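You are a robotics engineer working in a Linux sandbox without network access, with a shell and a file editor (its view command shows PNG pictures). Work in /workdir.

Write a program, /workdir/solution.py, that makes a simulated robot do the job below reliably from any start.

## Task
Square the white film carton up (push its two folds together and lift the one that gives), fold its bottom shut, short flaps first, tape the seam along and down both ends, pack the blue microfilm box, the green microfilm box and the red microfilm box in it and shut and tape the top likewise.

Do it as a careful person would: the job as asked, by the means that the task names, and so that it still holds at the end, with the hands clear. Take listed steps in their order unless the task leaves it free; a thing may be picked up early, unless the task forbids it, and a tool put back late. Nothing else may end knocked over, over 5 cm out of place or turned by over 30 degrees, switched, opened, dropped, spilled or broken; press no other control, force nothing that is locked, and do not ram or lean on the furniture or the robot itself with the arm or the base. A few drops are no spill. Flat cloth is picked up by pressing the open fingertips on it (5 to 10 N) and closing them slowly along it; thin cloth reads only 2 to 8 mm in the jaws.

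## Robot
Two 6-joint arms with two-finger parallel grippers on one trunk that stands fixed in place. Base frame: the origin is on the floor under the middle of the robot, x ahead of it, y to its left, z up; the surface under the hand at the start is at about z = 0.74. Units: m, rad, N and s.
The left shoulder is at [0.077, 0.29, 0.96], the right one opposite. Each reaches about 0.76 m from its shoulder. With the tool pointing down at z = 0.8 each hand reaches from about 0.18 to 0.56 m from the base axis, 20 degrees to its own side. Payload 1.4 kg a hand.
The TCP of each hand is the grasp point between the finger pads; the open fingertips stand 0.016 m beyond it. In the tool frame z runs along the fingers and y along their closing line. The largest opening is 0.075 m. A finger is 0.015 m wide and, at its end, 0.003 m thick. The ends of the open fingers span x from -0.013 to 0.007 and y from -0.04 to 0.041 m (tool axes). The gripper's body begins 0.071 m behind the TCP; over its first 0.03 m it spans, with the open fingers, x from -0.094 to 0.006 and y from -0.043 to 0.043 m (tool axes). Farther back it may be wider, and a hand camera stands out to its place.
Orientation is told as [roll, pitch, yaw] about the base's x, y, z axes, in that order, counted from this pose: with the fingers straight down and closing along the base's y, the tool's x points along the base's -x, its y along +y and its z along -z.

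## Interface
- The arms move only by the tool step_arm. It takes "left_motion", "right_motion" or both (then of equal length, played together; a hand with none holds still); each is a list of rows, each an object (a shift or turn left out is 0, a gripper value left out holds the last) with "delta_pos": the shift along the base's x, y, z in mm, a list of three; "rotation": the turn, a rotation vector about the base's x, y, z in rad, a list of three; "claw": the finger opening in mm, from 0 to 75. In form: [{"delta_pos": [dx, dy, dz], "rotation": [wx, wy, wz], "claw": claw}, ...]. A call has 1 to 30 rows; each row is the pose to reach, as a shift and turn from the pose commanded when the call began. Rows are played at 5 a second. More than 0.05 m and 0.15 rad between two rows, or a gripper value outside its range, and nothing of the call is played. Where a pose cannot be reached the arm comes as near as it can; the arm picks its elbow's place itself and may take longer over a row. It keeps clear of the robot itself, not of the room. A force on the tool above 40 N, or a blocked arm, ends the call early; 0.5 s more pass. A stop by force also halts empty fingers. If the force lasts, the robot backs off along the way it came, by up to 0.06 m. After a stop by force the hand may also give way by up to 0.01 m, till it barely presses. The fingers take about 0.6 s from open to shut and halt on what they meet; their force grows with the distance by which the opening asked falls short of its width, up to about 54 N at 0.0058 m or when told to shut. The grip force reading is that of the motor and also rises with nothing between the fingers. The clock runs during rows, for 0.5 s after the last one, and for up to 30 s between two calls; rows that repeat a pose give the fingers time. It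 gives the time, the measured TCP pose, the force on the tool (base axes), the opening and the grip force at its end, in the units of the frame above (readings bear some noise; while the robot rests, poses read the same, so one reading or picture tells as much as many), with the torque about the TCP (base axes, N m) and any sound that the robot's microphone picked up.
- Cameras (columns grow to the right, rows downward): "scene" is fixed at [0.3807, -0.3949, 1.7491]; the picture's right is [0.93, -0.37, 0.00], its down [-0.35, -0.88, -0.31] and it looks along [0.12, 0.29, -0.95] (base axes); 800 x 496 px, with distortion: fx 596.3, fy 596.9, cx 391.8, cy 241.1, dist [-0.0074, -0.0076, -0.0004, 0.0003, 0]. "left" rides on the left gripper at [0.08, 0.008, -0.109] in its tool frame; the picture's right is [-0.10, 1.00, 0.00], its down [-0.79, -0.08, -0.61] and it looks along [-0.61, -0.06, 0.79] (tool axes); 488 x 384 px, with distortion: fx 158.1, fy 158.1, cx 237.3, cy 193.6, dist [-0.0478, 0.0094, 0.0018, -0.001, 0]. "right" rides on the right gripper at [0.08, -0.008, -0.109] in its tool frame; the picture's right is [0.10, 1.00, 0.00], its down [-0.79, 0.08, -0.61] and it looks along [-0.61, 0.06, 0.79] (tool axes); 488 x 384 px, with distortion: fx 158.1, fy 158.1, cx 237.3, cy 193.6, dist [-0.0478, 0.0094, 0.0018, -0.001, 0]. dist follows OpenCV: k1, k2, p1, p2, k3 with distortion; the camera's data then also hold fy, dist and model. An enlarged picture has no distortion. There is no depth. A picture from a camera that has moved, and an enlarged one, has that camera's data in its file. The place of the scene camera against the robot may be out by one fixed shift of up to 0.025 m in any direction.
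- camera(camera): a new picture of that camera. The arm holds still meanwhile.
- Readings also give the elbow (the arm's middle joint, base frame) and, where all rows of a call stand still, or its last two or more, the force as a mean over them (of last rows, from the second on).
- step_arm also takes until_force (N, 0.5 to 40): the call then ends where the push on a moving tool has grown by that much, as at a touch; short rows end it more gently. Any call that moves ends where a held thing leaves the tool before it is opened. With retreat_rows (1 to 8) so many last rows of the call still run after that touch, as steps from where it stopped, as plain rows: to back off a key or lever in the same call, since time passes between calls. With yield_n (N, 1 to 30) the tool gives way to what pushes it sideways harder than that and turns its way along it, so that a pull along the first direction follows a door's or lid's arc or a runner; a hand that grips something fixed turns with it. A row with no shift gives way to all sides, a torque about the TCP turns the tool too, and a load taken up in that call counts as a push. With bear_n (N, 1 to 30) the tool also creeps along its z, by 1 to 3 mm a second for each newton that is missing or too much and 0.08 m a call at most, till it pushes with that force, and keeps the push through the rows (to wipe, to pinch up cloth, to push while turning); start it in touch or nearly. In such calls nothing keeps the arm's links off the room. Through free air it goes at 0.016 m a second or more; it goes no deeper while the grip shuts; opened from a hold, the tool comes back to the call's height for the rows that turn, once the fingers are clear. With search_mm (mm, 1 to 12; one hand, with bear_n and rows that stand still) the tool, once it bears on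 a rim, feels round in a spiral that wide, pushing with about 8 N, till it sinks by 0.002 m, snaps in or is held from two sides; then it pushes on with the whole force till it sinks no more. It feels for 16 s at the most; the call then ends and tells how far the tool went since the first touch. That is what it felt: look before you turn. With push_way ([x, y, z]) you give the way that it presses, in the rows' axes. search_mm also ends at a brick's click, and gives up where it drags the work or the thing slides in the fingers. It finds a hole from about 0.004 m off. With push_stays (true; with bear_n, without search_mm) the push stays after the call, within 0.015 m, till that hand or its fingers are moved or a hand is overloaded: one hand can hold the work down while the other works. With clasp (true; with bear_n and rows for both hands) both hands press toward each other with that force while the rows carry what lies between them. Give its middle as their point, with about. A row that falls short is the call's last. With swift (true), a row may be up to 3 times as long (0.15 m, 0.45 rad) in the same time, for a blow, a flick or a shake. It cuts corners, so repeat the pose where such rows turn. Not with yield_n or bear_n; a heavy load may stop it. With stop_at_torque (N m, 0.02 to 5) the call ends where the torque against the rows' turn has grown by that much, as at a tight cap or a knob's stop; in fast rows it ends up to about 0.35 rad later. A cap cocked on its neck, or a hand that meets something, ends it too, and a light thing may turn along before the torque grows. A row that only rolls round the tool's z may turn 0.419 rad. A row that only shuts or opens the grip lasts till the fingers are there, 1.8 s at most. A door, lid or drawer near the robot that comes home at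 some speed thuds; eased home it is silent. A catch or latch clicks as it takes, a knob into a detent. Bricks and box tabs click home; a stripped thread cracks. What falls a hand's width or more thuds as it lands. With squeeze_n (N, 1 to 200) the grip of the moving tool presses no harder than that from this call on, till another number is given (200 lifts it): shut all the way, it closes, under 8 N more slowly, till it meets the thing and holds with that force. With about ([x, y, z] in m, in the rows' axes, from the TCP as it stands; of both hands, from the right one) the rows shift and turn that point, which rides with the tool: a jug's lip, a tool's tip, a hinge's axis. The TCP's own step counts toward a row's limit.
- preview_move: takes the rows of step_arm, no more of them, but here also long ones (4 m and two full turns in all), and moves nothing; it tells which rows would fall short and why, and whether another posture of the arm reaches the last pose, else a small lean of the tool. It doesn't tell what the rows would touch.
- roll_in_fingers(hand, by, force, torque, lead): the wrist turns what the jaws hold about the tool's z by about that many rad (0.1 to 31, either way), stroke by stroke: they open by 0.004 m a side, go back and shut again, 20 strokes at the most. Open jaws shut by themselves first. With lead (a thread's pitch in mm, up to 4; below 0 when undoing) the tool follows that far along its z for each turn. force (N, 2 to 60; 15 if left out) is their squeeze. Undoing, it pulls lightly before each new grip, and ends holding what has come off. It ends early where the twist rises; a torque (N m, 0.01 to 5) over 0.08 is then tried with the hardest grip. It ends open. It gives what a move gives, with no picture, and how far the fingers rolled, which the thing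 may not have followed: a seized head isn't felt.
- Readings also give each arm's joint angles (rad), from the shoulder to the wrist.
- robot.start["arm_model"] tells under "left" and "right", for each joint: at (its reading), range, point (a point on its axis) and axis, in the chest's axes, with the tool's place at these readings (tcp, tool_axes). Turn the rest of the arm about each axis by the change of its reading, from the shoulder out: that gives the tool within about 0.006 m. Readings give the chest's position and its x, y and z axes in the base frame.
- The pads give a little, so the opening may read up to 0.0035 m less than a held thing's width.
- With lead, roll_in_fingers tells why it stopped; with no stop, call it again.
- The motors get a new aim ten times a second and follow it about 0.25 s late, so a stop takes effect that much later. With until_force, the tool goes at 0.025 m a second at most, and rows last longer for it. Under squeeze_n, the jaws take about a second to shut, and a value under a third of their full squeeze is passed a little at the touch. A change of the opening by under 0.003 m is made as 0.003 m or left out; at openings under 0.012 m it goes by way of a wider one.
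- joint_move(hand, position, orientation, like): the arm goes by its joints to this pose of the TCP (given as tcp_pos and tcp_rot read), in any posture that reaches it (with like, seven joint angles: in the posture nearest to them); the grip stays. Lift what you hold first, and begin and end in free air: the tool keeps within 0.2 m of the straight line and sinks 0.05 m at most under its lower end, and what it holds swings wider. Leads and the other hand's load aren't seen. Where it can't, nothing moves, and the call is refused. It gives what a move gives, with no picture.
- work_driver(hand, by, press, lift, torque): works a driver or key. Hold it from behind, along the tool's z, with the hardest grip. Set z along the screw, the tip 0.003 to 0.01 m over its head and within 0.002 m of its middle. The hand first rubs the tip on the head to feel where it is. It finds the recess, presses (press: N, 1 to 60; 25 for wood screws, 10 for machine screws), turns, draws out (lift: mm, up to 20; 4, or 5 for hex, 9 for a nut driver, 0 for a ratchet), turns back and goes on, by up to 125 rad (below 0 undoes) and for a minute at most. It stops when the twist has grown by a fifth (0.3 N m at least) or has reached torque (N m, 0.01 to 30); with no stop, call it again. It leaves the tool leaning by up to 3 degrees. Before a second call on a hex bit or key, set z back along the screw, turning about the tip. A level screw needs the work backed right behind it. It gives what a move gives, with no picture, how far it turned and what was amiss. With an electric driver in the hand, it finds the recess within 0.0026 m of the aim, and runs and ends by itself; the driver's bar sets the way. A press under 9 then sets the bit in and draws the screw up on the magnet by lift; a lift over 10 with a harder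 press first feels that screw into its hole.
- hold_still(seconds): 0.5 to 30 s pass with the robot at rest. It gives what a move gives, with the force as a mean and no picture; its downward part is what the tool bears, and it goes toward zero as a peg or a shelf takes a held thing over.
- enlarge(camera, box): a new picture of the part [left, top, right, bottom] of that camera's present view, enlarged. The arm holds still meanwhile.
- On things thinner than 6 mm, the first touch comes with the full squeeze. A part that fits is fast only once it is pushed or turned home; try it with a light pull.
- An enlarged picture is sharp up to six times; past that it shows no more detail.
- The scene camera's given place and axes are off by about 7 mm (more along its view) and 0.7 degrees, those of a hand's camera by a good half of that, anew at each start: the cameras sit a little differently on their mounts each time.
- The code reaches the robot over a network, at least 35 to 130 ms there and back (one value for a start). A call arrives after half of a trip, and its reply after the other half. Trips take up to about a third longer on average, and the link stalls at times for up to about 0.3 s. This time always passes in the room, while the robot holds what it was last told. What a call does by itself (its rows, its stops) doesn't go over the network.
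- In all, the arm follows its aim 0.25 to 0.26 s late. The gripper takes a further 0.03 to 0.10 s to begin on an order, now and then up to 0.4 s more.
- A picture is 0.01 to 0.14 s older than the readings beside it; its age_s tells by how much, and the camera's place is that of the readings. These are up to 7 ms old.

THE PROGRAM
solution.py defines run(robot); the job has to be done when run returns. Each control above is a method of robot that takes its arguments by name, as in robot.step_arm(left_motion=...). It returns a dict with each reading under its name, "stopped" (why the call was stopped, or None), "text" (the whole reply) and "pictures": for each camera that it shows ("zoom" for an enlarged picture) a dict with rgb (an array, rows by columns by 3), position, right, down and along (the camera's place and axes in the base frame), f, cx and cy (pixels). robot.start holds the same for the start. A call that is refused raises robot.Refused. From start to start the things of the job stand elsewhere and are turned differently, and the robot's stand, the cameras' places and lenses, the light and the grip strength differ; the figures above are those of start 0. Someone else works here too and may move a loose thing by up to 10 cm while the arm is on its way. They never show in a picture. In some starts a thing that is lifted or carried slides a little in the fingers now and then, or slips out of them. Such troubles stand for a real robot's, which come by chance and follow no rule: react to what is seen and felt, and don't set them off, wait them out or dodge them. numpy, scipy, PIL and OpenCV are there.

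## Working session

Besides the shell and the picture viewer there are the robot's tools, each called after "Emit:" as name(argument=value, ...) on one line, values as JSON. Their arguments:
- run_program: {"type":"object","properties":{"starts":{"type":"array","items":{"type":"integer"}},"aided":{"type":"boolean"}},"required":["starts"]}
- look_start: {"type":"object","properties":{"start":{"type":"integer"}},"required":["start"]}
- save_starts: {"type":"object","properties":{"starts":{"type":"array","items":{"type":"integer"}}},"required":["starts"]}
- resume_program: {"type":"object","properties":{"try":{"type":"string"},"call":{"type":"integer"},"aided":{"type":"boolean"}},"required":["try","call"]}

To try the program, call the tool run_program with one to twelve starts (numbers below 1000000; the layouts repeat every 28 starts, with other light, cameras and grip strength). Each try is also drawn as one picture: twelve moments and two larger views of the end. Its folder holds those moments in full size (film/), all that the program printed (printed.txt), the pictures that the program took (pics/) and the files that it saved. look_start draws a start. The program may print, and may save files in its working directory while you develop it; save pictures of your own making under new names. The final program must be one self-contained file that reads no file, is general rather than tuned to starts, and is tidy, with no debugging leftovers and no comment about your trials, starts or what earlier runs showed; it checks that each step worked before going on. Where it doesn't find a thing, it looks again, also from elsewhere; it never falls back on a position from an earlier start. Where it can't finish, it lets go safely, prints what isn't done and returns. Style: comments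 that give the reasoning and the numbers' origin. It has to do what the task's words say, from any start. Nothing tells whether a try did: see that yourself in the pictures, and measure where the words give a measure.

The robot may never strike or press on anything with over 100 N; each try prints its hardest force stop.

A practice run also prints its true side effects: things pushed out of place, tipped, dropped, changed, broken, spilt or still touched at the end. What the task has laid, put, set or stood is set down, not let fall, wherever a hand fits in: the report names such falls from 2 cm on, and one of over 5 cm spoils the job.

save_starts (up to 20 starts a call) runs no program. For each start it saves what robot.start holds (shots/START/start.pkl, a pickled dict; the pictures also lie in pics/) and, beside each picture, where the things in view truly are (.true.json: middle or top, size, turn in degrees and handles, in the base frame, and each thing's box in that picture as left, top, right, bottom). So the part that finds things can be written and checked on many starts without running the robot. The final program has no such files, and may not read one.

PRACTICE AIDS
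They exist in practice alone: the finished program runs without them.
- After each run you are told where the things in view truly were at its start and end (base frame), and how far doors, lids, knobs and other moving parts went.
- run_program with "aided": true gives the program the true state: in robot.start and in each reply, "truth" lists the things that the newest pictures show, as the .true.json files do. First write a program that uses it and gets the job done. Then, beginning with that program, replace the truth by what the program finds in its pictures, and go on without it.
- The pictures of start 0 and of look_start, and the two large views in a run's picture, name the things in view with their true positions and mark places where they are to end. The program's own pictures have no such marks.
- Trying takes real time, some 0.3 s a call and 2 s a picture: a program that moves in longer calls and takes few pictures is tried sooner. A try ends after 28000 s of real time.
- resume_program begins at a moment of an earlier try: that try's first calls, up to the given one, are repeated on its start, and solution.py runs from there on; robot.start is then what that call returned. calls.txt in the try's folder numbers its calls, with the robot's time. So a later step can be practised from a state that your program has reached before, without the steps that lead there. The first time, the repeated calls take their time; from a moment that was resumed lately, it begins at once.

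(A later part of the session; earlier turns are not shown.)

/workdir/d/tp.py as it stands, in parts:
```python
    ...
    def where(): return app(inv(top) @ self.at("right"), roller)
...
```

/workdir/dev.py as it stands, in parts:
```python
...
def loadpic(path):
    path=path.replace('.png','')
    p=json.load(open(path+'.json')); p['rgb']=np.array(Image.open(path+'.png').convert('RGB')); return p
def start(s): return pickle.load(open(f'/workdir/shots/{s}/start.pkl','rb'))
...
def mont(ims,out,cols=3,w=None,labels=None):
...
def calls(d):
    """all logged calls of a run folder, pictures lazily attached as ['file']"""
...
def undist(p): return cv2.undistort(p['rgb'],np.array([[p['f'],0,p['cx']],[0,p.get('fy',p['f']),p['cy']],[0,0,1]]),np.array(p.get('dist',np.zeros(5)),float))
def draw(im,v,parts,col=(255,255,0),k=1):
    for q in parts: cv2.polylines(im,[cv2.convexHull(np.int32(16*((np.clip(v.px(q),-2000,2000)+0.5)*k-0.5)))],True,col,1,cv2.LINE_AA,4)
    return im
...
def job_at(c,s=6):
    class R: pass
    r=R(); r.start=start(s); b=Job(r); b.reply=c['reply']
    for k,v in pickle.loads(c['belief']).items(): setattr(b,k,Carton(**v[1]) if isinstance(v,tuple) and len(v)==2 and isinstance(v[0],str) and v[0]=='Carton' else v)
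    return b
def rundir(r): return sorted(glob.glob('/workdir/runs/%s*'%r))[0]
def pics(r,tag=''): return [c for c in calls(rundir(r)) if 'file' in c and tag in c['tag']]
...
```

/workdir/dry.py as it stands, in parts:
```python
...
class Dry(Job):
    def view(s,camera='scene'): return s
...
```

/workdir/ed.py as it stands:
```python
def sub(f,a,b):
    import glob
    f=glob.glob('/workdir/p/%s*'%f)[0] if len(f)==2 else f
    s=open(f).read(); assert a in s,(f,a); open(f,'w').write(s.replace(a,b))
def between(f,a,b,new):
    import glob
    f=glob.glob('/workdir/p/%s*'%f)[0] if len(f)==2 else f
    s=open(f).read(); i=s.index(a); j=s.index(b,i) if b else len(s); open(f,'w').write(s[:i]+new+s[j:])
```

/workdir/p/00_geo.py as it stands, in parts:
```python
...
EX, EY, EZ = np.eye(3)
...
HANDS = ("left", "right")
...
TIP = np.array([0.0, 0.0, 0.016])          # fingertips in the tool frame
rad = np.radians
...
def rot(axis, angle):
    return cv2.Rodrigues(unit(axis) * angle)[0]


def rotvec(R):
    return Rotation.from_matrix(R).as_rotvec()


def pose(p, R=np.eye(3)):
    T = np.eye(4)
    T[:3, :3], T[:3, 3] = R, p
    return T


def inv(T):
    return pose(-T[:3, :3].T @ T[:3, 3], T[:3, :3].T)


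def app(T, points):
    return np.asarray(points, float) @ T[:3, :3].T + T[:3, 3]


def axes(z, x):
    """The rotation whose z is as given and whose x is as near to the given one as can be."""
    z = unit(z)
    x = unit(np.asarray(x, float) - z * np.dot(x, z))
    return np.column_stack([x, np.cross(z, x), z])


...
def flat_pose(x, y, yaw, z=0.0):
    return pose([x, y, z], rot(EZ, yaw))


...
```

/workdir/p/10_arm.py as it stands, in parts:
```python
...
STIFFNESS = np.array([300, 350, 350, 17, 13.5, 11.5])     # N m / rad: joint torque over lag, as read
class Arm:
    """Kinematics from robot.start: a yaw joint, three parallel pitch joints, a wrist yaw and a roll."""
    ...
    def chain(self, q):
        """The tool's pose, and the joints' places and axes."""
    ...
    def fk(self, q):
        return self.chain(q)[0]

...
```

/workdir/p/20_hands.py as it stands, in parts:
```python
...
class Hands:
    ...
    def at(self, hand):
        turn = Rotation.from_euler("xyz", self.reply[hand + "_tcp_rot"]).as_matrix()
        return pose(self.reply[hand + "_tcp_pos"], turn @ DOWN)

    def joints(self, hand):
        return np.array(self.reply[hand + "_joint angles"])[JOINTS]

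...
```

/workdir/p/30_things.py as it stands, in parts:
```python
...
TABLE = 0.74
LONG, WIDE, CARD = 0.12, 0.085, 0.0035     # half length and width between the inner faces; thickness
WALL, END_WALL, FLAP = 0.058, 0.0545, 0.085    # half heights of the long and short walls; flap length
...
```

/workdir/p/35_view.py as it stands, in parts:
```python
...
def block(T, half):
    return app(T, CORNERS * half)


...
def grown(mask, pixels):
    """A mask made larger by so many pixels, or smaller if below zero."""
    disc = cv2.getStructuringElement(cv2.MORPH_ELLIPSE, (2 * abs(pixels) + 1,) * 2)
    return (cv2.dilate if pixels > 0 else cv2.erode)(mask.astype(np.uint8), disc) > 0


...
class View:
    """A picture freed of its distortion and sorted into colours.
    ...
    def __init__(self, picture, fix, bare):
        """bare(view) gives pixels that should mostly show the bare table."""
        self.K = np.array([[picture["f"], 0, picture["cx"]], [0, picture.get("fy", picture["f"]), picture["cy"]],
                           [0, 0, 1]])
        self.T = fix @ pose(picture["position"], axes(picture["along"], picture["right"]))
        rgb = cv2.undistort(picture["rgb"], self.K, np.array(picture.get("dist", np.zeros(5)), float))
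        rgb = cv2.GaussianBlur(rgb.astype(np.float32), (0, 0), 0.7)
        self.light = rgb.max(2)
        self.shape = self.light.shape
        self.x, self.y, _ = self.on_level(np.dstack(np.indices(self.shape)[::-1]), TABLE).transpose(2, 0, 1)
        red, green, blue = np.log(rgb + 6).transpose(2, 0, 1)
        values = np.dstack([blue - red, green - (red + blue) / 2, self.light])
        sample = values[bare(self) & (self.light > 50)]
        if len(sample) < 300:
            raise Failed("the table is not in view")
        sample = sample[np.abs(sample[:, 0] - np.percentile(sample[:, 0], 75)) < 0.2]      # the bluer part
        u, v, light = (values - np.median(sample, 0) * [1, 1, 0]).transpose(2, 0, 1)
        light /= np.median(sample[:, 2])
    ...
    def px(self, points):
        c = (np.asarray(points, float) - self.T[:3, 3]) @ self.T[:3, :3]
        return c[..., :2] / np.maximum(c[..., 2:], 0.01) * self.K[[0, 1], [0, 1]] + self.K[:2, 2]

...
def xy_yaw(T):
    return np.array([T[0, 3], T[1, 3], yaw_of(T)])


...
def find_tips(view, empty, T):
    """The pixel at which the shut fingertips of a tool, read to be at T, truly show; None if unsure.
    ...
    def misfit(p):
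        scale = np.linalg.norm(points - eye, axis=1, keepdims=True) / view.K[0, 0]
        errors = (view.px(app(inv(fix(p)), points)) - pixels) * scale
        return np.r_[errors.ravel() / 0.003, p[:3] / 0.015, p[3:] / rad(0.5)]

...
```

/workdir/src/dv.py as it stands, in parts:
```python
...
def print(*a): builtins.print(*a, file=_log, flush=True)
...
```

Emit:
run_program(starts=[1,2,5,6], aided=true)

```text
start 1: the program ran to its end; ended at 219 s after 126 calls; force stops 0; side effects: none; picture: runs/086_start1/film.png
truly, at the start (base frame, m): white film carton middle [0.516, -0.161, 0.742], turned -87.0 degrees; blue microfilm box middle [0.51, 0.204, 0.789], turned 26.0 degrees; white film carton inside top [0.464, -0.163, 0.828], turned -87.0 degrees; green microfilm box middle [0.625, 0.081, 0.789], turned 37.0 degrees; red microfilm box middle [0.638, 0.27, 0.789], turned 75.0 degrees; white film carton left bottom flap middle [0.417, -0.13, 0.749], turned to 0.0 degrees (shut 90.0, open 0.0); white film carton front bottom flap middle [0.414, -0.166, 0.742], turned to 0.0 degrees (shut 90.0, open 0.0); white film carton left wall middle [0.514, -0.126, 0.749], turned to 2.0 degrees (shut 90.0, open 0.0); white film carton back bottom flap middle [0.422, -0.335, 0.752], turned to 0.0 degrees (shut 90.0, open 0.0); white film carton back wall middle [0.523, -0.331, 0.752], turned to 178.0 degrees (shut 90.0, open 0.0); white film carton left top flap middle [0.611, -0.122, 0.749], turned to 0.0 degrees (shut 90.0, open 0.0); white film carton front top flap middle [0.617, -0.157, 0.742], turned to 0.0 degrees (shut 90.0, open 0.0)
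truly, at the end (base frame, m): white film carton middle [0.516, -0.161, 0.742], turned -87.0 degrees; blue microfilm box middle [0.51, 0.204, 0.789], turned 26.0 degrees; white film carton inside top [0.464, -0.163, 0.828], turned -87.0 degrees; green microfilm box middle [0.625, 0.081, 0.789], turned 37.0 degrees; red microfilm box middle [0.638, 0.27, 0.789], turned 75.0 degrees; white film carton back bottom flap middle [0.422, -0.335, 0.752], turned to 0.0 degrees (shut 90.0, open 0.0); white film carton front bottom flap middle [0.414, -0.166, 0.742], turned to 0.0 degrees (shut 90.0, open 0.0); white film carton left bottom flap middle [0.417, -0.13, 0.749], turned to 0.0 degrees (shut 90.0, open 0.0); white film carton back wall middle [0.523, -0.331, 0.752], turned to 178.0 degrees (shut 90.0, open 0.0); white film carton left wall middle [0.514, -0.126, 0.749], turned to 2.0 degrees (shut 90.0, open 0.0); white film carton back top flap middle [0.624, -0.326, 0.752], turned to 0.0 degrees (shut 90.0, open 0.0); white film carton front top flap middle [0.617, -0.157, 0.742], turned to 0.0 degrees (shut 90.0, open 0.0); white film carton left top flap middle [0.611, -0.122, 0.749], turned to 0.0 degrees (shut 90.0, open 0.0)
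truly, parts that move: white film carton left bottom flap turns from 90 (shut) to 0 (open) degrees: 0 at the start, 0 to 0 on the way, 0 at the end; white film carton front bottom flap turns from 90 (shut) to 0 (open) degrees: 0 at the start, 0 to 0 on the way, 0 at the end; white film carton left wall turns from 90 (shut) to 0 (open) degrees: 2 at the start, 2 to 2 on the way, 2 at the end; white film carton back bottom flap turns from 90 (shut) to 0 (open) degrees: 0 at the start, 0 to 0 on the way, 0 at the end; white film carton back wall turns from 90 (shut) to 0 (open) degrees: 178 at the start, 178 to 178 on the way, 178 at the end; white film carton left top flap turns from 90 (shut) to 0 (open) degrees: 0 at the start, 0 to 0 on the way, 0 at the end; white film carton front top flap turns from 90 (shut) to 0 (open) degrees: 0 at the start, 0 to 0 on the way, 0 at the end; white film carton back top flap turns from 90 (shut) to 0 (open) degrees: 0 at the start, 0 to 0 on the way, 0 at the end

start 2: the program ran to its end; ended at 228 s after 126 calls; force stops 0; side effects: none; picture: runs/086_start2/film.png
truly, at the start (base frame, m): white film carton middle [0.469, -0.175, 0.742], turned -50.0 degrees; blue microfilm box middle [0.391, 0.169, 0.789], turned -16.0 degrees; white film carton inside top [0.429, -0.209, 0.828], turned -50.0 degrees; green microfilm box middle [0.416, 0.07, 0.789], turned 129.0 degrees; red microfilm box middle [0.543, 0.171, 0.789], turned -76.0 degrees; white film carton left bottom flap middle [0.372, -0.212, 0.749], turned to 0.0 degrees (shut 90.0, open 0.0); white film carton front bottom flap middle [0.391, -0.241, 0.742], turned to 0.0 degrees (shut 90.0, open 0.0); white film carton left wall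 middle [0.446, -0.149, 0.749], turned to 2.0 degrees (shut 90.0, open 0.0); white film carton left top flap middle [0.52, -0.085, 0.749], turned to 0.0 degrees (shut 90.0, open 0.0); white film carton front top flap middle [0.546, -0.11, 0.742], turned to 0.0 degrees (shut 90.0, open 0.0); white film carton back bottom flap middle [0.501, -0.37, 0.752], turned to 0.0 degrees (shut 90.0, open 0.0); white film carton back wall middle [0.579, -0.305, 0.752], turned to 178.0 degrees (shut 90.0, open 0.0)
truly, at the end (base frame, m): white film carton middle [0.469, -0.175, 0.742], turned -50.0 degrees; blue microfilm box middle [0.391, 0.169, 0.789], turned -16.0 degrees; white film carton inside top [0.429, -0.209, 0.828], turned -50.0 degrees; green microfilm box middle [0.416, 0.07, 0.789], turned 129.0 degrees; red microfilm box middle [0.543, 0.171, 0.789], turned -76.0 degrees
truly, parts that move: white film carton left bottom flap turns from 90 (shut) to 0 (open) degrees: 0 at the start, 0 to 0 on the way, 0 at the end; white film carton front bottom flap turns from 90 (shut) to 0 (open) degrees: 0 at the start, 0 to 0 on the way, 0 at the end; white film carton left wall turns from 90 (shut) to 0 (open) degrees: 2 at the start, 2 to 2 on the way, 2 at the end; white film carton left top flap turns from 90 (shut) to 0 (open) degrees: 0 at the start, 0 to 0 on the way, 0 at the end; white film carton front top flap turns from 90 (shut) to 0 (open) degrees: 0 at the start, 0 to 0 on the way, 0 at the end; white film carton back bottom flap turns from 90 (shut) to 0 (open) degrees: 0 at the start, 0 to 0 on the way, 0 at the end; white film carton back wall turns from 90 (shut) to 0 (open) degrees: 178 at the start, 178 to 178 on the way, 178 at the end; white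 film carton back top flap turns from 90 (shut) to 0 (open) degrees: 0 at the start, 0 to 0 on the way, 0 at the end

start 5: the program ran to its end; ended at 228 s after 128 calls; force stops 0; side effects: none; picture: runs/086_start5/film.png
truly, at the start (base frame, m): blue microfilm box middle [0.3, 0.109, 0.789], turned 36.0 degrees; white film carton inside top [0.338, -0.065, 0.828], turned -90.0 degrees; green microfilm box middle [0.403, 0.159, 0.789], turned -84.0 degrees; red microfilm box middle [0.572, 0.194, 0.789], turned 3.0 degrees; white film carton left bottom flap middle [0.293, -0.03, 0.749], turned to 0.0 degrees (shut 90.0, open 0.0); white film carton front bottom flap middle [0.289, -0.065, 0.742], turned to 0.0 degrees (shut 90.0, open 0.0); white film carton left wall middle [0.39, -0.03, 0.749], turned to 2.0 degrees (shut 90.0, open 0.0); white film carton back bottom flap middle [0.289, -0.235, 0.752], turned to 0.0 degrees (shut 90.0, open 0.0); white film carton back wall middle [0.39, -0.235, 0.752], turned to 178.0 degrees (shut 90.0, open 0.0); white film carton left top flap middle [0.487, -0.03, 0.749], turned to 0.0 degrees (shut 90.0, open 0.0); white film carton front top flap middle [0.491, -0.065, 0.742], turned to 0.0 degrees (shut 90.0, open 0.0); white film carton back top flap middle [0.491, -0.235, 0.752], turned to 0.0 degrees (shut 90.0, open 0.0)
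truly, at the end (base frame, m): blue microfilm box middle [0.3, 0.109, 0.789], turned 36.0 degrees; white film carton inside top [0.338, -0.065, 0.828], turned -90.0 degrees; green microfilm box middle [0.403, 0.159, 0.789], turned -84.0 degrees; red microfilm box middle [0.572, 0.194, 0.789], turned 3.0 degrees; red tape gun middle [0.374, -0.501, 0.769], turned 10.0 degrees; white film carton back bottom flap middle [0.289, -0.235, 0.752], turned to 0.0 degrees (shut 90.0, open 0.0); white film carton back wall middle [0.39, -0.235, 0.752], turned to 178.0 degrees (shut 90.0, open 0.0); white film carton back top flap middle [0.491, -0.235, 0.752], turned to 0.0 degrees (shut 90.0, open 0.0)
truly, parts that move: white film carton left bottom flap turns from 90 (shut) to 0 (open) degrees: 0 at the start, 0 to 0 on the way, 0 at the end; white film carton front bottom flap turns from 90 (shut) to 0 (open) degrees: 0 at the start, 0 to 0 on the way, 0 at the end; white film carton left wall turns from 90 (shut) to 0 (open) degrees: 2 at the start, 2 to 2 on the way, 2 at the end; white film carton back bottom flap turns from 90 (shut) to 0 (open) degrees: 0 at the start, 0 to 0 on the way, 0 at the end; white film carton back wall turns from 90 (shut) to 0 (open) degrees: 178 at the start, 178 to 178 on the way, 178 at the end; white film carton left top flap turns from 90 (shut) to 0 (open) degrees: 0 at the start, 0 to 0 on the way, 0 at the end; white film carton front top flap turns from 90 (shut) to 0 (open) degrees: 0 at the start, 0 to 0 on the way, 0 at the end; white film carton back top flap turns from 90 (shut) to 0 (open) degrees: 0 at the start, 0 to 0 on the way, 0 at the end

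start 6: the program ran to its end; ended at 235 s after 128 calls; force stops 0; side effects: none; picture: runs/086_start6/film.png
truly, at the start (base frame, m): white film carton middle [0.49, -0.115, 0.742], turned -90.0 degrees; blue microfilm box middle [0.371, 0.161, 0.789], turned 64.0 degrees; white film carton inside top [0.438, -0.115, 0.828], turned -90.0 degrees; green microfilm box middle [0.546, 0.168, 0.789], turned 91.0 degrees; red microfilm box middle [0.665, 0.073, 0.789], turned 20.0 degrees; white film carton left bottom flap middle [0.393, -0.08, 0.749], turned to 0.0 degrees (shut 90.0, open 0.0); white film carton front bottom flap middle [0.389, -0.115, 0.742], turned to 0.0 degrees (shut 90.0, open 0.0); white film carton back bottom flap middle [0.389, -0.285, 0.752], turned to 0.0 degrees (shut 90.0, open 0.0); white film carton left wall middle [0.49, -0.08, 0.749], turned to 2.0 degrees (shut 90.0, open 0.0); white film carton back wall middle [0.49, -0.285, 0.752], turned to 178.0 degrees (shut 90.0, open 0.0); white film carton left top flap middle [0.587, -0.08, 0.749], turned to 0.0 degrees (shut 90.0, open 0.0); white film carton front top flap middle [0.591, -0.115, 0.742], turned to 0.0 degrees (shut 90.0, open 0.0)
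truly, at the end (base frame, m): blue microfilm box middle [0.371, 0.161, 0.789], turned 64.0 degrees; white film carton inside top [0.438, -0.115, 0.828], turned -90.0 degrees; green microfilm box middle [0.546, 0.168, 0.789], turned 91.0 degrees; red microfilm box middle [0.665, 0.073, 0.789], turned 20.0 degrees; white film carton back bottom flap middle [0.389, -0.285, 0.752], turned to 0.0 degrees (shut 90.0, open 0.0); red tape gun middle [0.474, -0.551, 0.769], turned 10.0 degrees; white film carton back wall middle [0.49, -0.285, 0.752], turned to 178.0 degrees (shut 90.0, open 0.0); white film carton left bottom flap middle [0.393, -0.08, 0.749], turned to 0.0 degrees (shut 90.0, open 0.0)
truly, parts that move: white film carton left bottom flap turns from 90 (shut) to 0 (open) degrees: 0 at the start, 0 to 0 on the way, 0 at the end; white film carton front bottom flap turns from 90 (shut) to 0 (open) degrees: 0 at the start, 0 to 0 on the way, 0 at the end; white film carton back bottom flap turns from 90 (shut) to 0 (open) degrees: 0 at the start, 0 to 0 on the way, 0 at the end; white film carton left wall turns from 90 (shut) to 0 (open) degrees: 2 at the start, 2 to 2 on the way, 2 at the end; white film carton back wall turns from 90 (shut) to 0 (open) degrees: 178 at the start, 178 to 178 on the way, 178 at the end; white film carton left top flap turns from 90 (shut) to 0 (open) degrees: 0 at the start, 0 to 0 on the way, 0 at the end; white film carton front top flap turns from 90 (shut) to 0 (open) degrees: 0 at the start, 0 to 0 on the way, 0 at the end; white film carton back top flap turns from 90 (shut) to 0 (open) degrees: 0 at the start, 0 to 0 on the way, 0 at the end
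```

```bash
cd /workdir && cat > cal.py <<'E'
exec(open('dev.py').read())
def true_place(T):
    M={'front bottom flap':(-0.1005,0),'front top flap':(0.1005,0),'back bottom flap':(-0.1005,-0.17),'back top flap':(0.1005,-0.17),'back wall':(0,-0.17),'left wall':(0,0.035),'left top flap':(0.097,0.035),'left bottom flap':(-0.097,0.035)}
    M={k:v for k,v in M.items() if 'carton '+k in T}
    f=lambda p:np.ravel([app(flat_pose(*p),(*v,0))[:2]-T['carton '+k]['centre'][:2] for k,v in M.items()])
    return flat_pose(*least_squares(f,[0.5,-0.1,0]).x,TABLE)
def rim_pixels(v):
    card=v.colour['white']|v.colour['orange']; card=grown(grown(card,-2),2)
    e=card&~grown(card,-1)&grown(grown(v.colour['table'],-2),5)
    return np.argwhere(e)[:,::-1]
def off(v,T,px,place):
    rays=np.c_[(px-v.K[:2,2])/v.K[[0,1],[0,1]],np.ones(len(px))]@T[:3,:3].T; d=[]
    for z in (0.001,0.009):
        p=T[:3,3]+rays*(TABLE+z-T[2,3])/np.minimum(rays[:,2:],-1e-3); l=app(inv(place),p)
        d.append(np.maximum(np.abs(l[:,0])-0.143,np.abs(l[:,1]+WIDE)-0.207))
    return np.minimum(*d),np.linalg.norm(p-T[:3,3],axis=1),l
def solve(v,px,place):
    def TT(p): return pose(v.T[:3,3]+p[:3],cv2.Rodrigues(p[3:])[0]@v.T[:3,:3])
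    p=np.zeros(6)
    for gate in (0.045,0.02,0.008,0.005):
        d,r,l=off(v,TT(p),px,place); use=px[np.abs(d)<gate]
        if len(use)<100: return None
        def f(p):
            d,r,l=off(v,TT(p),use,place); return np.r_[d/r*158/8,p[:3]/0.1,p[3:]/0.5]
        s=least_squares(f,p,loss='soft_l1',f_scale=0.1,x_scale=0.01); p=s.x
    sd=np.sqrt(np.diag(np.linalg.inv(s.jac.T@s.jac)))
    return TT(p),len(use),np.std(s.fun)*8,sd
if __name__=='__main__':
    out={}
    for s in (1,2,5,6):
        C=calls(rundir('086_start%d'%s)); place=true_place(C[-1]['truth']); print(s,xy_yaw(place))
        for c in C:
            if c.get('file','').endswith(('left.png','right.png')):
                h=c['file'].split('_')[-1][:-4]; b=job_at(c)
                try: v=View(loadpic(c['file']),np.eye(4),b.bare)
                except Failed: continue
                r=solve(v,rim_pixels(v),place)
                if r is None: continue
                T,n,rms,sd=r; R=b.at(h); tr=T@inv(v.T)@R; q=b.joints(h)
                out.setdefault((s,h),[]).append((q,R,tr,sd,v.T,c['t']))
                if s in (1,2) and sd[:3].max()<0.01: print(h[0],np.degrees(q).round().astype(int),n,'%.1f'%rms,'sd',(1e3*sd[:3].max()).round(),'tip',(1e3*(app(tr,TIP)-app(R,TIP))).round().astype(int),'rot(tool)',np.degrees(rotvec(R[:3,:3].T@tr[:3,:3])).round(1))
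    pickle.dump(out,open('cal.pkl','wb'))
E
python3 cal.py
```

```text
1 [ 0.516 -0.161  0.044]
2 [ 0.469 -0.175  0.705]
5 [ 0.39  -0.065 -0.   ]
6 [ 0.49  -0.115 -0.   ]
```

```bash
cd /workdir && cat runs/086_start1/log.txt | head; cat > t1.py <<'E'
__name__='x'
exec(open('cal.py').read())
C=calls(rundir('086_start1')); place=true_place(C[-1]['truth']); ims=[]
for c in [c for c in C if c.get('file','').endswith(('left.png','right.png'))][::4]:
    b=job_at(c); p=loadpic(c['file']); v=View(p,np.eye(4),b.bare); im=undist(p); px=rim_pixels(v); im[px[:,1],px[:,0]]=(0,255,0)
    r=solve(v,px,place); print(r and r[1:])
    ims.append(draw(im,v,[block(place@pose([0,-WIDE,0.005]),(0.143,0.207,0.004))],(255,0,0)))
mont(ims[:6],'a.jpg',3,440)
E
python3 t1.py
```

```text
    carton [ 0.543 -0.185  0.04 ] 2.0 False 0.96 0.0
left 60
right 60
(187, np.float64(0.8573416888357822), array([0.028, 0.032, 0.018, 0.057, 0.053, 0.061]))
(246, np.float64(0.5459150990102968), array([0.013, 0.009, 0.02 , 0.02 , 0.033, 0.029]))
(180, np.float64(0.8202650894390351), array([0.021, 0.053, 0.056, 0.139, 0.054, 0.021]))
(150, np.float64(0.6000412501625612), array([0.028, 0.022, 0.035, 0.027, 0.042, 0.041]))
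(390, np.float64(0.7168933734943775), array([0.002, 0.011, 0.014, 0.02 , 0.026, 0.02 ]))
(453, np.float64(0.7316253816912563), array([0.004, 0.013, 0.01 , 0.024, 0.015, 0.02 ]))
(546, np.float64(0.6447538418491366), array([0.041, 0.023, 0.007, 0.042, 0.084, 0.013]))
```

View /workdir/v/a.jpg

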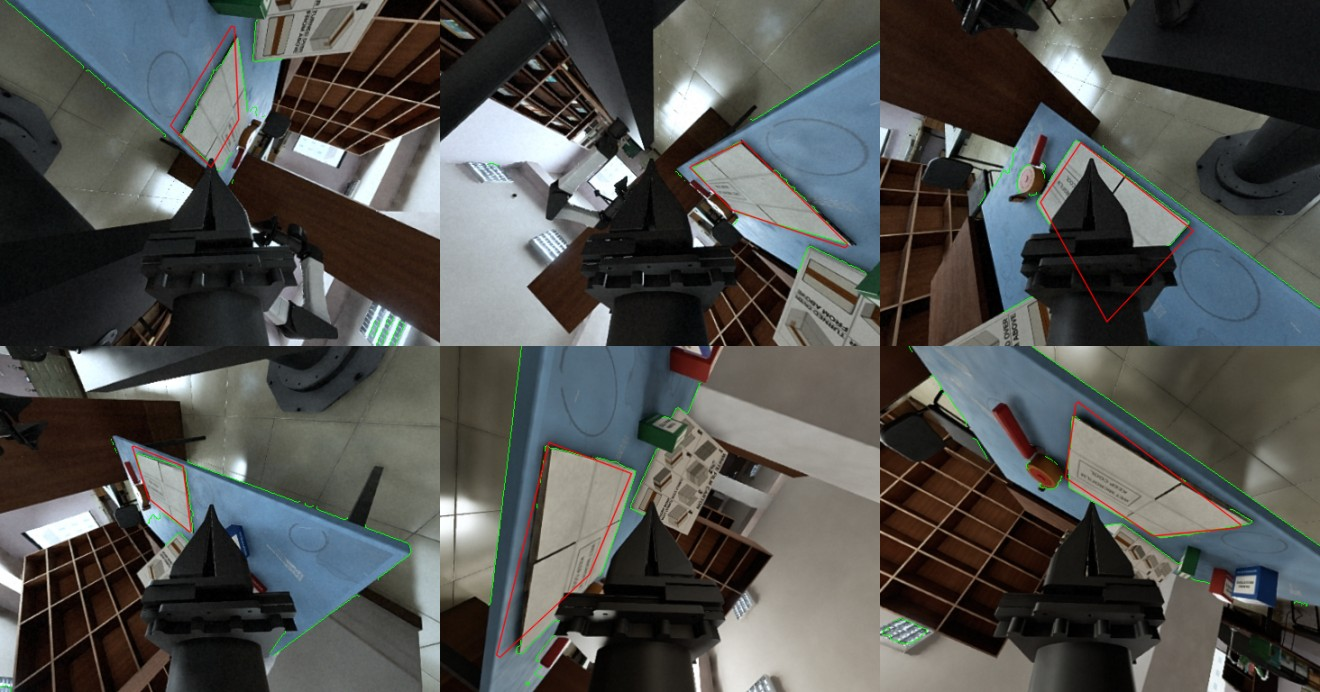

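```bash
cd /workdir && cat > cal2.py <<'E'
__name__='x'
exec(open('cal.py').read())
def rim_pixels(v,own):
    t=grown(grown(v.colour['table'],-1),1); t=~grown(grown(~t,-3),3)
    e=~t&grown(t,1)&grown(grown(v.colour['white'],-3),9)&~own
    return np.argwhere(e)[:,::-1]
D={}
for s in (1,2,5,6):
    C=calls(rundir('086_start%d'%s)); place=true_place(C[-1]['truth'])
    for h in HANDS:
        P=[c for c in C if c.get('file','').endswith(h+'.png')]; L=[]
        own=grown(np.max([undist(loadpic(c['file'])).astype(float).std(2)+undist(loadpic(c['file'])).max(2)*.3 for c in P],0)<32,5)
        for c in P:
            b=job_at(c,s if os.path.exists('shots/%d'%s) else 6); p=loadpic(c['file'])
            try: v=View(p,np.eye(4),b.bare)
            except Failed: continue
            px=rim_pixels(v,own); d=off(v,v.T,px,place)[0]; px=px[np.abs(d)<0.05][::3]
            class V: pass
            L.append(dict(K=v.K,T=v.T,px=px,q=b.joints(h),R=b.at(h),t=c['t']))
        D[s,h]=dict(L=L,place=place,start=pickle.load(open(rundir('086_start%d'%s)+'/start.pk','rb')))
pickle.dump(D,open('cal.pkl','wb'))
E
python3 cal2.py; cat > cal3.py <<'E'
__name__='x'
exec(open('cal.py').read())
from types import SimpleNamespace as NS
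D=pickle.load(open('cal.pkl','rb'))
def grav(arm,q):
    T,pts,dirs=arm.chain(q); M=[(app(T,[-0.035,0,-0.11]),9.,6),(pts[4],4.,4),((pts[2]+pts[3])/2,8.,3),((pts[1]+pts[2])/2,12.,2)]
    return sum((np.cross(p-pts,-w*EZ)*dirs).sum(1)*(np.arange(6)<n) for p,w,n in M)
def fit(d,h,use):
    arm=Arm(d['start'],h); L=d['L']
    for l in L: l['g']=grav(arm,l['q']); l['F']=inv(arm.fk(l['q']))
    def tool_(p,l): return arm.fk(l['q']+p[:6]+p[12:18]*l['g']/STIFFNESS+p[18:24]*np.tanh(l['g']/0.05))@l['F']@l['R']
    def cam(p,l): return tool_(p,l)@pose(p[6:9],cv2.Rodrigues(p[9:12])[0])@inv(l['R'])@l['T']
    sig=np.r_[rad([1,1,1,2,2,5]),[0.003]*3,rad([.4]*3),[1.]*6,rad([.3,.3,.3,1,1,3])]*np.where(use,1,1e-5)
    p=np.zeros(24)
    def res(p,l,px):
        dd,r,_=off(NS(K=l['K']),cam(p,l),px,d['place']); T=cam(p,l); return dd/r*158*np.sqrt(np.clip((T[2,3]-TABLE)/r,0.1,1))
    for gate in (25,8,3):
        U=[l['px'][np.abs(res(p,l,l['px']))<gate] for l in L]
        s=least_squares(lambda x:np.r_[np.concatenate([res(x*sig,l,u) for l,u in zip(L,U)])/3,x/3],p/sig,loss='soft_l1',f_scale=0.4); p=s.x*sig
    r=np.concatenate([res(p,l,l['px']) for l in L])
    E=np.array([app(tool_(p,l),TIP)-app(l['R'],TIP) for l in L])
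    return p,(np.abs(r)<1).mean(),np.median(np.abs(r)),E
for (s,h),d in D.items():
    for name,use in (('j6',np.isin(np.arange(24),[5,6,7,8,9,10,11])),('off',np.arange(24)<12),('flex',np.arange(24)<18),('lash',np.arange(24)<24)):
        p,inl,med,E=fit(d,h,use)
        print(s,h[0],'%4s %.2f %.2f'%(name,inl,med),np.degrees(p[:6]).round(1),'m',(1e3*p[6:9]).round(),*(['fl',p[13:18].round(1)] if use[13] else []),*(['la',np.degrees(p[21:]).round(1)] if use[20] else []),'tip',(1e3*E.mean(0)).round(),(1e3*E.std(0)).round())
E
time python3 cal3.py
```

```text
1 l   j6 0.24 3.01 [0.  0.  0.  0.  0.  0.5] m [ 15. -30.   3.] tip [-0. -0. -0.] [0. 0. 0.]
1 l  off 0.50 1.00 [-0.5  0.5 -0.7  3.   0.5 -3.4] m [-3.  1.  1.] tip [-2.  6. -2.] [4. 3. 4.]
1 l flex 0.52 0.94 [-0.5  0.6 -1.7  3.5  0.5 -3.3] m [-1.  1.  2.] fl [0.1 0.4 0.1 0.2 0.5] tip [-1.  6. -2.] [4. 3. 4.]
1 l lash 0.53 0.92 [-0.6  0.6 -3.   4.2  0.4 -3.5] m [-2.  2.  3.] fl [-0.1  1.4  0.2  0.2  0.3] la [-0.5  0.2  0. ] tip [-0.  6. -0.] [5. 3. 4.]
1 r   j6 0.15 4.60 [ 0.   0.   0.   0.   0.  -0.7] m [-31.  -7.  -0.] tip [-0. -0.  0.] [0. 0. 0.]
1 r  off 0.28 2.63 [ 0.6  2.1 -5.2  6.2  2.5  5. ] m [-23.  17.  18.] tip [ 3. -0.  8.] [7. 6. 6.]
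1 r flex 0.33 2.34 [ 0.7  3.3 -5.4  2.8  2.4  4.8] m [-16.   7.   4.] fl [-0.2  1.9  0.3 -0.6 -9.4] tip [6. 2. 1.] [6. 6. 6.]
1 r lash 0.30 2.03 [ 0.7  4.3 -8.7  5.2  2.3  4.4] m [-17.   8.   2.] fl [-1.   3.4  0.6 -0.5  1.1] la [-2. -1. -3.] tip [11.  3.  2.] [ 8.  9. 10.]
2 l   j6 0.18 3.94 [ 0.   0.   0.   0.  -0.   1.9] m [ -2. -21.  -3.] tip [-0. -0. -0.] [1. 1. 1.]
2 l  off 0.54 0.88 [-1.8  0.9 -0.1  2.6 -2.7  0.3] m [-3.  3. -5.] tip [-2.  7. -7.] [4. 5. 8.]
2 l flex 0.57 0.79 [-1.9 -0.3  1.5  2.4 -2.9  0.2] m [-4.  3. -2.] fl [ 0.5 -2.   0.3  0.3 -0.4] tip [-3.  8. -5.] [5. 5. 8.]
2 l lash 0.58 0.78 [-1.9 -0.5  1.2  2.7 -2.9  0.1] m [-4.  3. -1.] fl [ 0.6 -2.   0.4  0.3 -3.1] la [-0.3  0.   0.9] tip [-4.  8. -4.] [5. 5. 8.]
2 r   j6 0.40 1.39 [ 0.  -0.  -0.  -0.  -0.   2.4] m [-5.  5.  7.] tip [ 0.  0. -0.] [1. 1. 1.]
2 r  off 0.57 0.84 [-0.5  0.8 -0.8 -0.3 -1.1  1.7] m [-0.  5.  1.] tip [4. 1. 0.] [2. 3. 4.]
2 r flex 0.60 0.80 [-0.2  0.1  0.8 -0.3 -0.8  1.8] m [-1.  5.  4.] fl [ 0.4 -2.1  0.2  0.  -0.3] tip [2. 1. 1.] [1. 2. 4.]
2 r lash 0.62 0.73 [-0.2  0.3  0.3 -0.  -0.7  1.9] m [-1.  5.  4.] fl [ 0.3 -2.1  0.2 -0.1 -1.8] la [-0.1  0.2  0.6] tip [3. 1. 0.] [2. 2. 4.]
5 l   j6 0.24 3.48 [ 0.  -0.  -0.  -0.  -0.  -0.5] m [ 5.  3. -5.] tip [ 0. -0.  0.] [0. 0. 0.]
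5 l  off 0.38 1.38 [-1.8  0.4  0.   0.1 -3.4 -1.6] m [ 3.  2. -1.] tip [ 2.  3. -1.] [3. 4. 6.]
5 l flex 0.47 1.23 [-1.7 -0.8 -0.2 -0.1 -3.3 -1.6] m [ 4.  3. -0.] fl [0.7 0.4 0.2 0.1 0.8] tip [ 1.  3. -1.] [4. 3. 7.]
5 l lash 0.36 1.96 [-3.4 -5.5 -6.8  2.8 -4.6 -3.7] m [-10.  -3.  14.] fl [ 3.9  7.1  2.4  1.9 24.4] la [-6.4 -0.9 -9.1] tip [4. 8. 6.] [ 9.  6. 14.]
5 r   j6 0.22 3.40 [ 0.  -0.  -0.   0.  -0.  -0.7] m [ 7.  6. 13.] tip [-0.  0. -0.] [0. 0. 0.]
5 r  off 0.39 1.37 [-2.2  0.5 -0.8  1.4 -3.4 -1.9] m [2. 5. 2.] tip [ 1. -3.  2.] [3. 3. 7.]
5 r flex 0.45 1.17 [-2.5  2.7 -1.2  1.3 -3.7 -2.1] m [4. 5. 3.] fl [-1.7  0.2 -0.2 -0.3  2. ] tip [ 3. -4.  0.] [3. 4. 9.]
5 r lash 0.45 1.18 [-2.1  2.6 -1.5  0.3 -3.3 -1.7] m [5. 8. 0.] fl [-1.4  2.  -0.6 -0.8  1.1] la [0.6 0.6 0.5] tip [ 3. -2. -3.] [3. 3. 8.]
6 l   j6 0.24 2.50 [ 0.  -0.  -0.  -0.  -0.   2.2] m [-8. -5.  7.] tip [-0. -0. -0.] [1. 1. 1.]
6 l  off 0.50 1.01 [-0.6  1.5 -1.7  0.2 -2.   0.4] m [-1. -1.  3.] tip [ 5. -1.  2.] [2. 4. 4.]
6 l flex 0.60 0.76 [-0.6 -1.2 -0.4 -0.8 -1.9  0.5] m [-3. -3.  5.] fl [ 1.1  0.1  0.4  0.  -0.5] tip [1. 0. 3.] [4. 2. 4.]
6 l lash 0.61 0.74 [-0.6 -1.  -0.8 -0.6 -1.9  0.3] m [-4. -2.  4.] fl [ 0.8  0.2  0.3  0.2 -0.5] la [ 0.2 -0.2 -0.1] tip [1. 0. 4.] [4. 2. 4.]
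6 r   j6 0.47 1.12 [-0.  -0.  -0.  -0.   0.   1.3] m [-9.  2. -6.] tip [0. 0. 0.] [1. 1. 1.]
6 r  off 0.61 0.75 [-0.1 -0.1 -0.1 -0.3  0.2  1.1] m [-6. -2. -3.] tip [ 2. -1.  2.] [1. 1. 1.]
6 r flex 0.62 0.75 [-0.2  1.2 -0.9 -0.4  0.2  1.2] m [-4. -2. -6.] fl [-0.1  0.4 -0.1 -0.4  0.9] tip [ 4. -0. -1.] [1. 2. 2.]
6 r lash 0.64 0.74 [-0.2  1.  -0.9 -0.4  0.2  1.2] m [-4. -2. -6.] fl [-0.1  0.5 -0.1 -0.2  0.5] la [-0.1 -0.1  0.1] tip [ 4. -0. -1.] [1. 2. 2.]
real	1m56.196s
user	3m20.472s
sys	0m0.191s
```

```bash
cd /workdir && cat > p/37_fit.py <<'E'


# ---------------------------------------------------------------- calibration

# How far each unknown may be out: the scene camera's place and axes, the flat carton's place, and for
# each arm the zeros of its joints and its camera's place and axes. These are the maker's figures.
SPREADS = np.r_[[0.015] * 3, [rad(0.5)] * 3, 0.1, 0.1, 0.3,
                np.tile(np.r_[rad([1.5, 1, 1, 2.5, 2.5, 3]), [0.003] * 3, [rad(0.3)] * 3], 2)]
SHEET = np.array([WALL + FLAP, LONG + WIDE + 0.002, 0.011])        # the flat carton: half sizes and thickness


def nudge(p):
    return pose(p[:3], cv2.Rodrigues(p[3:])[0])


class Sightings:
    """Pictures of the flat carton's outline from all three cameras, and of the fingertips from the scene
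    camera, in many postures. Together they tell the errors of the cameras and of the joints' readings."""

    def __init__(self, arms, scene, place):
        self.arms, self.scene, self.sheet = arms, scene, place @ pose([0, -WIDE, SHEET[2]])
        self.outlines, self.tips = [], []
        self.add_outline(scene, None)

    def add_outline(self, view, posture):
        """posture is None for the scene camera, else the hand, its joint angles and its tool's pose."""
        near = grown(view.colour["white"], 2) & grown(view.colour["table"], 3)
        pixels = np.argwhere(view.edges & near)[:, ::-1]
        rays = np.c_[(pixels - view.K[:2, 2]) / view.K[[0, 1], [0, 1]], np.ones(len(pixels))]
        rays = rays[np.abs(self.off_outline(view.T, rays, self.sheet)) < 0.12]
        self.outlines.append((posture, view.T, view.K[0, 0], rays[::len(rays) // 250 + 1]))

    @staticmethod
    def off_outline(eye, rays, sheet):
        """By what angle each ray passes outside the carton's outline; large for rays that come in flat."""
        eye = inv(sheet) @ eye
        rays = rays @ eye[:3, :3].T
        way = rays * eye[2, 3] / np.maximum(-rays[:, 2:], 0.01)
        beyond = np.abs(eye[:2, 3] + way[:, :2]) - SHEET[:2]
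        across = np.where(beyond[:, 0] > beyond[:, 1], way[:, 0], way[:, 1])
        angle = beyond.max(1) * eye[2, 3] / np.hypot(across, eye[2, 3]) / np.linalg.norm(way, axis=1)
        return np.where(np.linalg.norm(way, axis=1) < 3 * eye[2, 3], angle, 1.0)

    def unpack(self, x):
        """The scene camera's correction, the carton's top, and each arm's zeros and camera correction."""
        p = x * SPREADS
        return (self.scene.T @ nudge(p[:6]) @ inv(self.scene.T), self.sheet @ flat_pose(*p[6:9]),
                dict(zip(HANDS, (p[9:15], p[21:27]))), dict(zip(HANDS, (nudge(p[15:21]), nudge(p[27:33])))))

    def misfits(self, x):
        """In pixels: one array for each picture of the outline, and one for the fingertips."""
        fix, sheet, zeros, mounts = self.unpack(x)

        def tool(hand, q, T):
            return self.arms[hand].fk(q + zeros[hand]) @ inv(self.arms[hand].fk(q)) @ T

        outlines = [f * self.off_outline(tool(*at) @ mounts[at[0]] @ inv(at[2]) @ eye if at else fix @ eye, rays, sheet)
                    for at, eye, f, rays in self.outlines]
        return outlines, np.array([self.scene.px(app(inv(fix) @ tool(*at), TIP)) - pixel for at, pixel in self.tips])

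    def solve(self):
        """Stray edges are shut out in rounds. An outline has one error all along each side, so all its
        pixels only count like a few."""
        x = np.zeros(len(SPREADS))
        for gate in (20, 10, 5, 2.5):
            used = [np.abs(misfit) < gate for misfit in self.misfits(x)[0]]

            def weighed(x):
                outlines, tips = self.misfits(x)
                rims = np.concatenate([misfit[use] for misfit, use in zip(outlines, used)])
                return np.r_[0.35 * gate / 3 * np.arcsinh(3 * rims / gate), 2 * np.arcsinh(tips.ravel() / 2), x]

            x = least_squares(weighed, x, diff_step=None, max_nfev=8).x
        return x
E
python3 - <<'E'
from ed import *
sub('35','''        self.light = rgb.max(2)
''','''        self.light = rgb.max(2)
        self.edges = cv2.Canny(rgb[..., 0].astype(np.uint8), 30, 60, L2gradient=True) > 0
''')
E
cat > cal4.py <<'E'
__name__='x'
exec(open('cal.py').read())
def gather(run,tag='cal'):
    d=rundir(run); C=calls(d); P=[c for c in C if 'file' in c]; st=pickle.load(open(d+'/start.pk','rb'))
    b=job_at(P[2]); b0=job_at(P[0]); arms={h:Arm(st,h) for h in HANDS}
    empty=View(loadpic(P[0]['file']),np.eye(4),b0.bare); S=Sightings(arms,empty,b.carton.place)
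    for c,n in zip(P,P[1:]):
        h=c['file'].split('_')[-1][:-4]
        if h not in HANDS: continue
        j=job_at(c); at=(h,j.joints(h),j.at(h))
        try: S.add_outline(View(loadpic(c['file']),np.eye(4),b.bare),at)
        except Failed: pass
        px=find_tips(View(loadpic(n['file']),np.eye(4),b.bare),empty,j.at(h))
        if px is not None: S.tips.append((at,px))
    return S,true_place(C[-1]['truth'])
def report(S,x,place):
    fix,sheet,z,m=S.unpack(x); o,t=S.misfits(x); eye=S.scene.T[:3,3]
    print(' eye',(1e3*(app(fix,eye)-eye)).round(),np.degrees(rotvec(fix[:3,:3])).round(2),'carton err',(1e3*(xy_yaw(sheet@pose(EY*WIDE))-xy_yaw(place))).round(1))
    for h in HANDS: print(' ',h,np.degrees(z[h]).round(1),(1e3*m[h][:3,3]).round(),np.degrees(rotvec(m[h][:3,:3])).round(1))
    print('  inliers',[(int((np.abs(a)<1).sum()),int((np.abs(a)<5).sum())) for a in o])
    print('  tips',[(at[0][0],*a.round(1).tolist()) for (at,_),a in zip(S.tips,t)])
if len(sys.argv)>1:
  for s in sys.argv[1:]:
    S,place=gather('086_start'+s); t0=time.time(); x=S.solve(); print(s,time.time()-t0); report(S,x,place)
E
export OMP_NUM_THREADS=1 OPENBLAS_NUM_THREADS=1; python3 cal4.py 1 2 5 6
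```

```text
1 8.992611646652222
 eye [-10.  19.   8.] [0.15 1.14 0.32] carton err [-8.  -0.3  8.4]
  left [-0.1 -0.1 -0.7  3.9  0.3 -3.3] [-4. -0.  2.] [-0.3 -0.5 -0.1]
  right [ 1.1  0.4 -1.3  3.5  3.   5.5] [-6.  5.  3.] [-0.4  0.1  0.1]
  inliers [(69, 98), (70, 135), (66, 121), (50, 150), (58, 119), (127, 159), (88, 137), (86, 149), (88, 183), (68, 130), (68, 131), (105, 127), (94, 110), (48, 103), (59, 112), (87, 107), (89, 144), (68, 127), (72, 131), (57, 74), (112, 145), (130, 207), (93, 108), (124, 158), (125, 155), (117, 171), (113, 130), (45, 135), (78, 126)]
  tips [('l', 1.1, 7.3), ('l', 0.2, 0.2), ('l', -1.7, 0.1), ('l', -0.4, -0.1), ('l', 1.2, -0.2), ('l', 0.2, 1.8), ('l', 30.7, -4.4), ('r', -0.4, -0.7), ('r', -13.7, 6.8), ('r', -6.2, -4.6), ('r', 0.1, -0.2), ('r', -1.2, -0.2), ('r', 16.9, 4.5), ('r', 0.2, 0.1), ('r', 3.2, -3.7)]
2 7.285387754440308
 eye [  3. -11.   5.] [0.19 0.58 0.62] carton err [-0.7  6.6 23.3]
  left [-2.3  0.7  0.2  2.5 -2.9  0.4] [-2.  4. -4.] [ 0.2 -0.1 -0.1]
  right [ 0.5  0.3 -1.1  0.2 -1.1  1.7] [-2.  5.  3.] [ 0.2 -0.2 -0.2]
  inliers [(45, 99), (67, 88), (72, 113), (68, 151), (67, 85), (114, 165), (88, 145), (84, 148), (124, 160), (87, 130), (65, 106), (72, 87), (70, 102), (107, 153), (94, 130), (74, 165), (42, 146), (115, 175), (85, 133), (95, 181), (97, 130), (101, 143), (103, 141), (64, 156), (87, 165), (103, 174), (122, 166), (136, 168), (102, 143)]
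  tips [('l', 0.3, 0.8), ('l', -33.3, -26.0), ('l', 0.8, -0.5), ('l', 0.5, 1.4), ('l', -1.1, -0.0), ('l', -0.4, 2.0), ('l', -20.5, -1.1), ('l', 0.8, 12.2), ('r', 20.0, 9.7), ('r', 0.1, -2.9), ('r', 2.9, 1.3), ('r', -2.4, 21.6), ('r', -0.4, -2.8), ('r', 0.1, -0.1), ('r', -1.2, -1.9), ('r', 0.5, -1.4), ('r', -23.0, 7.0), ('r', 0.3, -1.9), ('r', 1.9, -1.0), ('r', -22.7, 3.2)]
5 10.356716632843018
 eye [  8. -10.  20.] [-0.18  0.7  -0.7 ] carton err [ -3.   -2.7 -19.6]
  left [-1.1  0.3 -0.4  0.5 -3.6 -1.8] [0. 6. 3.] [-0.3 -0.1  0.1]
  right [-2.5  0.5 -0.3  1.4 -3.7 -1.3] [ 5.  5. -1.] [ 0.3 -0.1  0. ]
  inliers [(99, 152), (55, 151), (27, 93), (52, 106), (10, 73), (79, 139), (16, 54), (56, 143), (54, 147), (22, 71), (52, 108), (110, 167), (36, 83), (30, 60), (63, 91), (85, 149), (60, 102), (99, 123), (94, 175), (82, 198), (95, 130), (141, 176), (91, 116), (114, 169), (114, 180), (125, 161), (101, 152), (87, 104), (102, 140)]
  tips [('l', -0.5, -0.2), ('l', 1.3, 0.1), ('l', -12.8, -28.4), ('l', 0.3, 3.9), ('l', -17.2, -16.4), ('l', -1.3, -4.0), ('l', 0.5, -0.7), ('l', -30.3, -5.8), ('l', 3.3, 1.6), ('r', 1.8, 0.5), ('r', 0.4, -1.3), ('r', 0.3, -0.8), ('r', -0.6, 0.3), ('r', -0.4, 0.4), ('r', -25.1, 18.7), ('r', 0.3, 0.0), ('r', -1.1, 1.2), ('r', 5.7, 1.8), ('r', 0.8, -0.1), ('r', -0.9, -1.4)]
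6 8.076040267944336
 eye [ 30. -12.   8.] [ 0.51  1.12 -0.6 ] carton err [ 2.  -1.9 -2.6]
  left [-1.   0.9 -1.2 -0.2 -2.4  0.1] [-1.  1.  2.] [ 0.2 -0.   0. ]
  right [-0.6 -0.8  0.2 -0.2  0.1  0.8] [-2.  2.  0.] [ 0.1 -0.3  0. ]
  inliers [(61, 125), (76, 134), (64, 105), (38, 158), (50, 124), (12, 75), (114, 155), (7, 143), (90, 144), (112, 137), (118, 129), (76, 132), (51, 159), (30, 71), (57, 103), (122, 207), (73, 126), (171, 225), (81, 144), (93, 161), (80, 130), (67, 105), (119, 175), (116, 224), (147, 172), (72, 151), (53, 153), (66, 172), (108, 117)]
  tips [('l', -0.5, 31.6), ('l', 2.1, -0.2), ('l', -19.6, -4.3), ('l', -10.3, 28.3), ('l', 0.3, 3.0), ('l', 2.7, 0.5), ('l', -5.0, 19.1), ('r', -1.2, -0.9), ('r', -33.6, -0.9), ('r', 7.6, 27.8), ('r', 0.2, -2.9), ('r', 6.3, 11.9), ('r', -0.1, 0.8), ('r', 20.0, -6.5), ('r', -0.4, 0.8), ('r', 0.6, -1.7)]
```

```bash
cd /workdir && cat > t1.py <<'E'
sys_argv=1
import sys; sys.argv=sys.argv[:1]
exec(open('cal4.py').read())
S,place=gather('086_start6'); x=S.solve(); o,t=S.misfits(x)
P=pics('086_start6'); F=[P[0]]+[c for c in P if not c['file'].endswith('scene.png')]
ims=[]
for k in (0,5,7,3,20,24):
    p=loadpic(F[k]['file']); im=undist(p); at,eye,f,rays=S.outlines[k]
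    px=rays[:,:2]*[p['f'],p['fy']]+[p['cx'],p['cy']]; m=px[np.abs(o[k])<5].mean(0).astype(int); l,tp=max(m[0]-130,0),max(m[1]-110,0)
    im=cv2.resize(im[tp:tp+220,l:l+260],None,fx=2,fy=2,interpolation=cv2.INTER_CUBIC)
    for q,e in zip(px,o[k]): cv2.circle(im,tuple(np.int32((q-[l,tp]+.5)*2)),1,(0,255,0) if abs(e)<1 else (255,0,0) if e>0 else (255,255,0),-1)
    ims.append(im)
mont(ims,'a.jpg',3,500)
E
python3 t1.py
```

```text
(no output)
```

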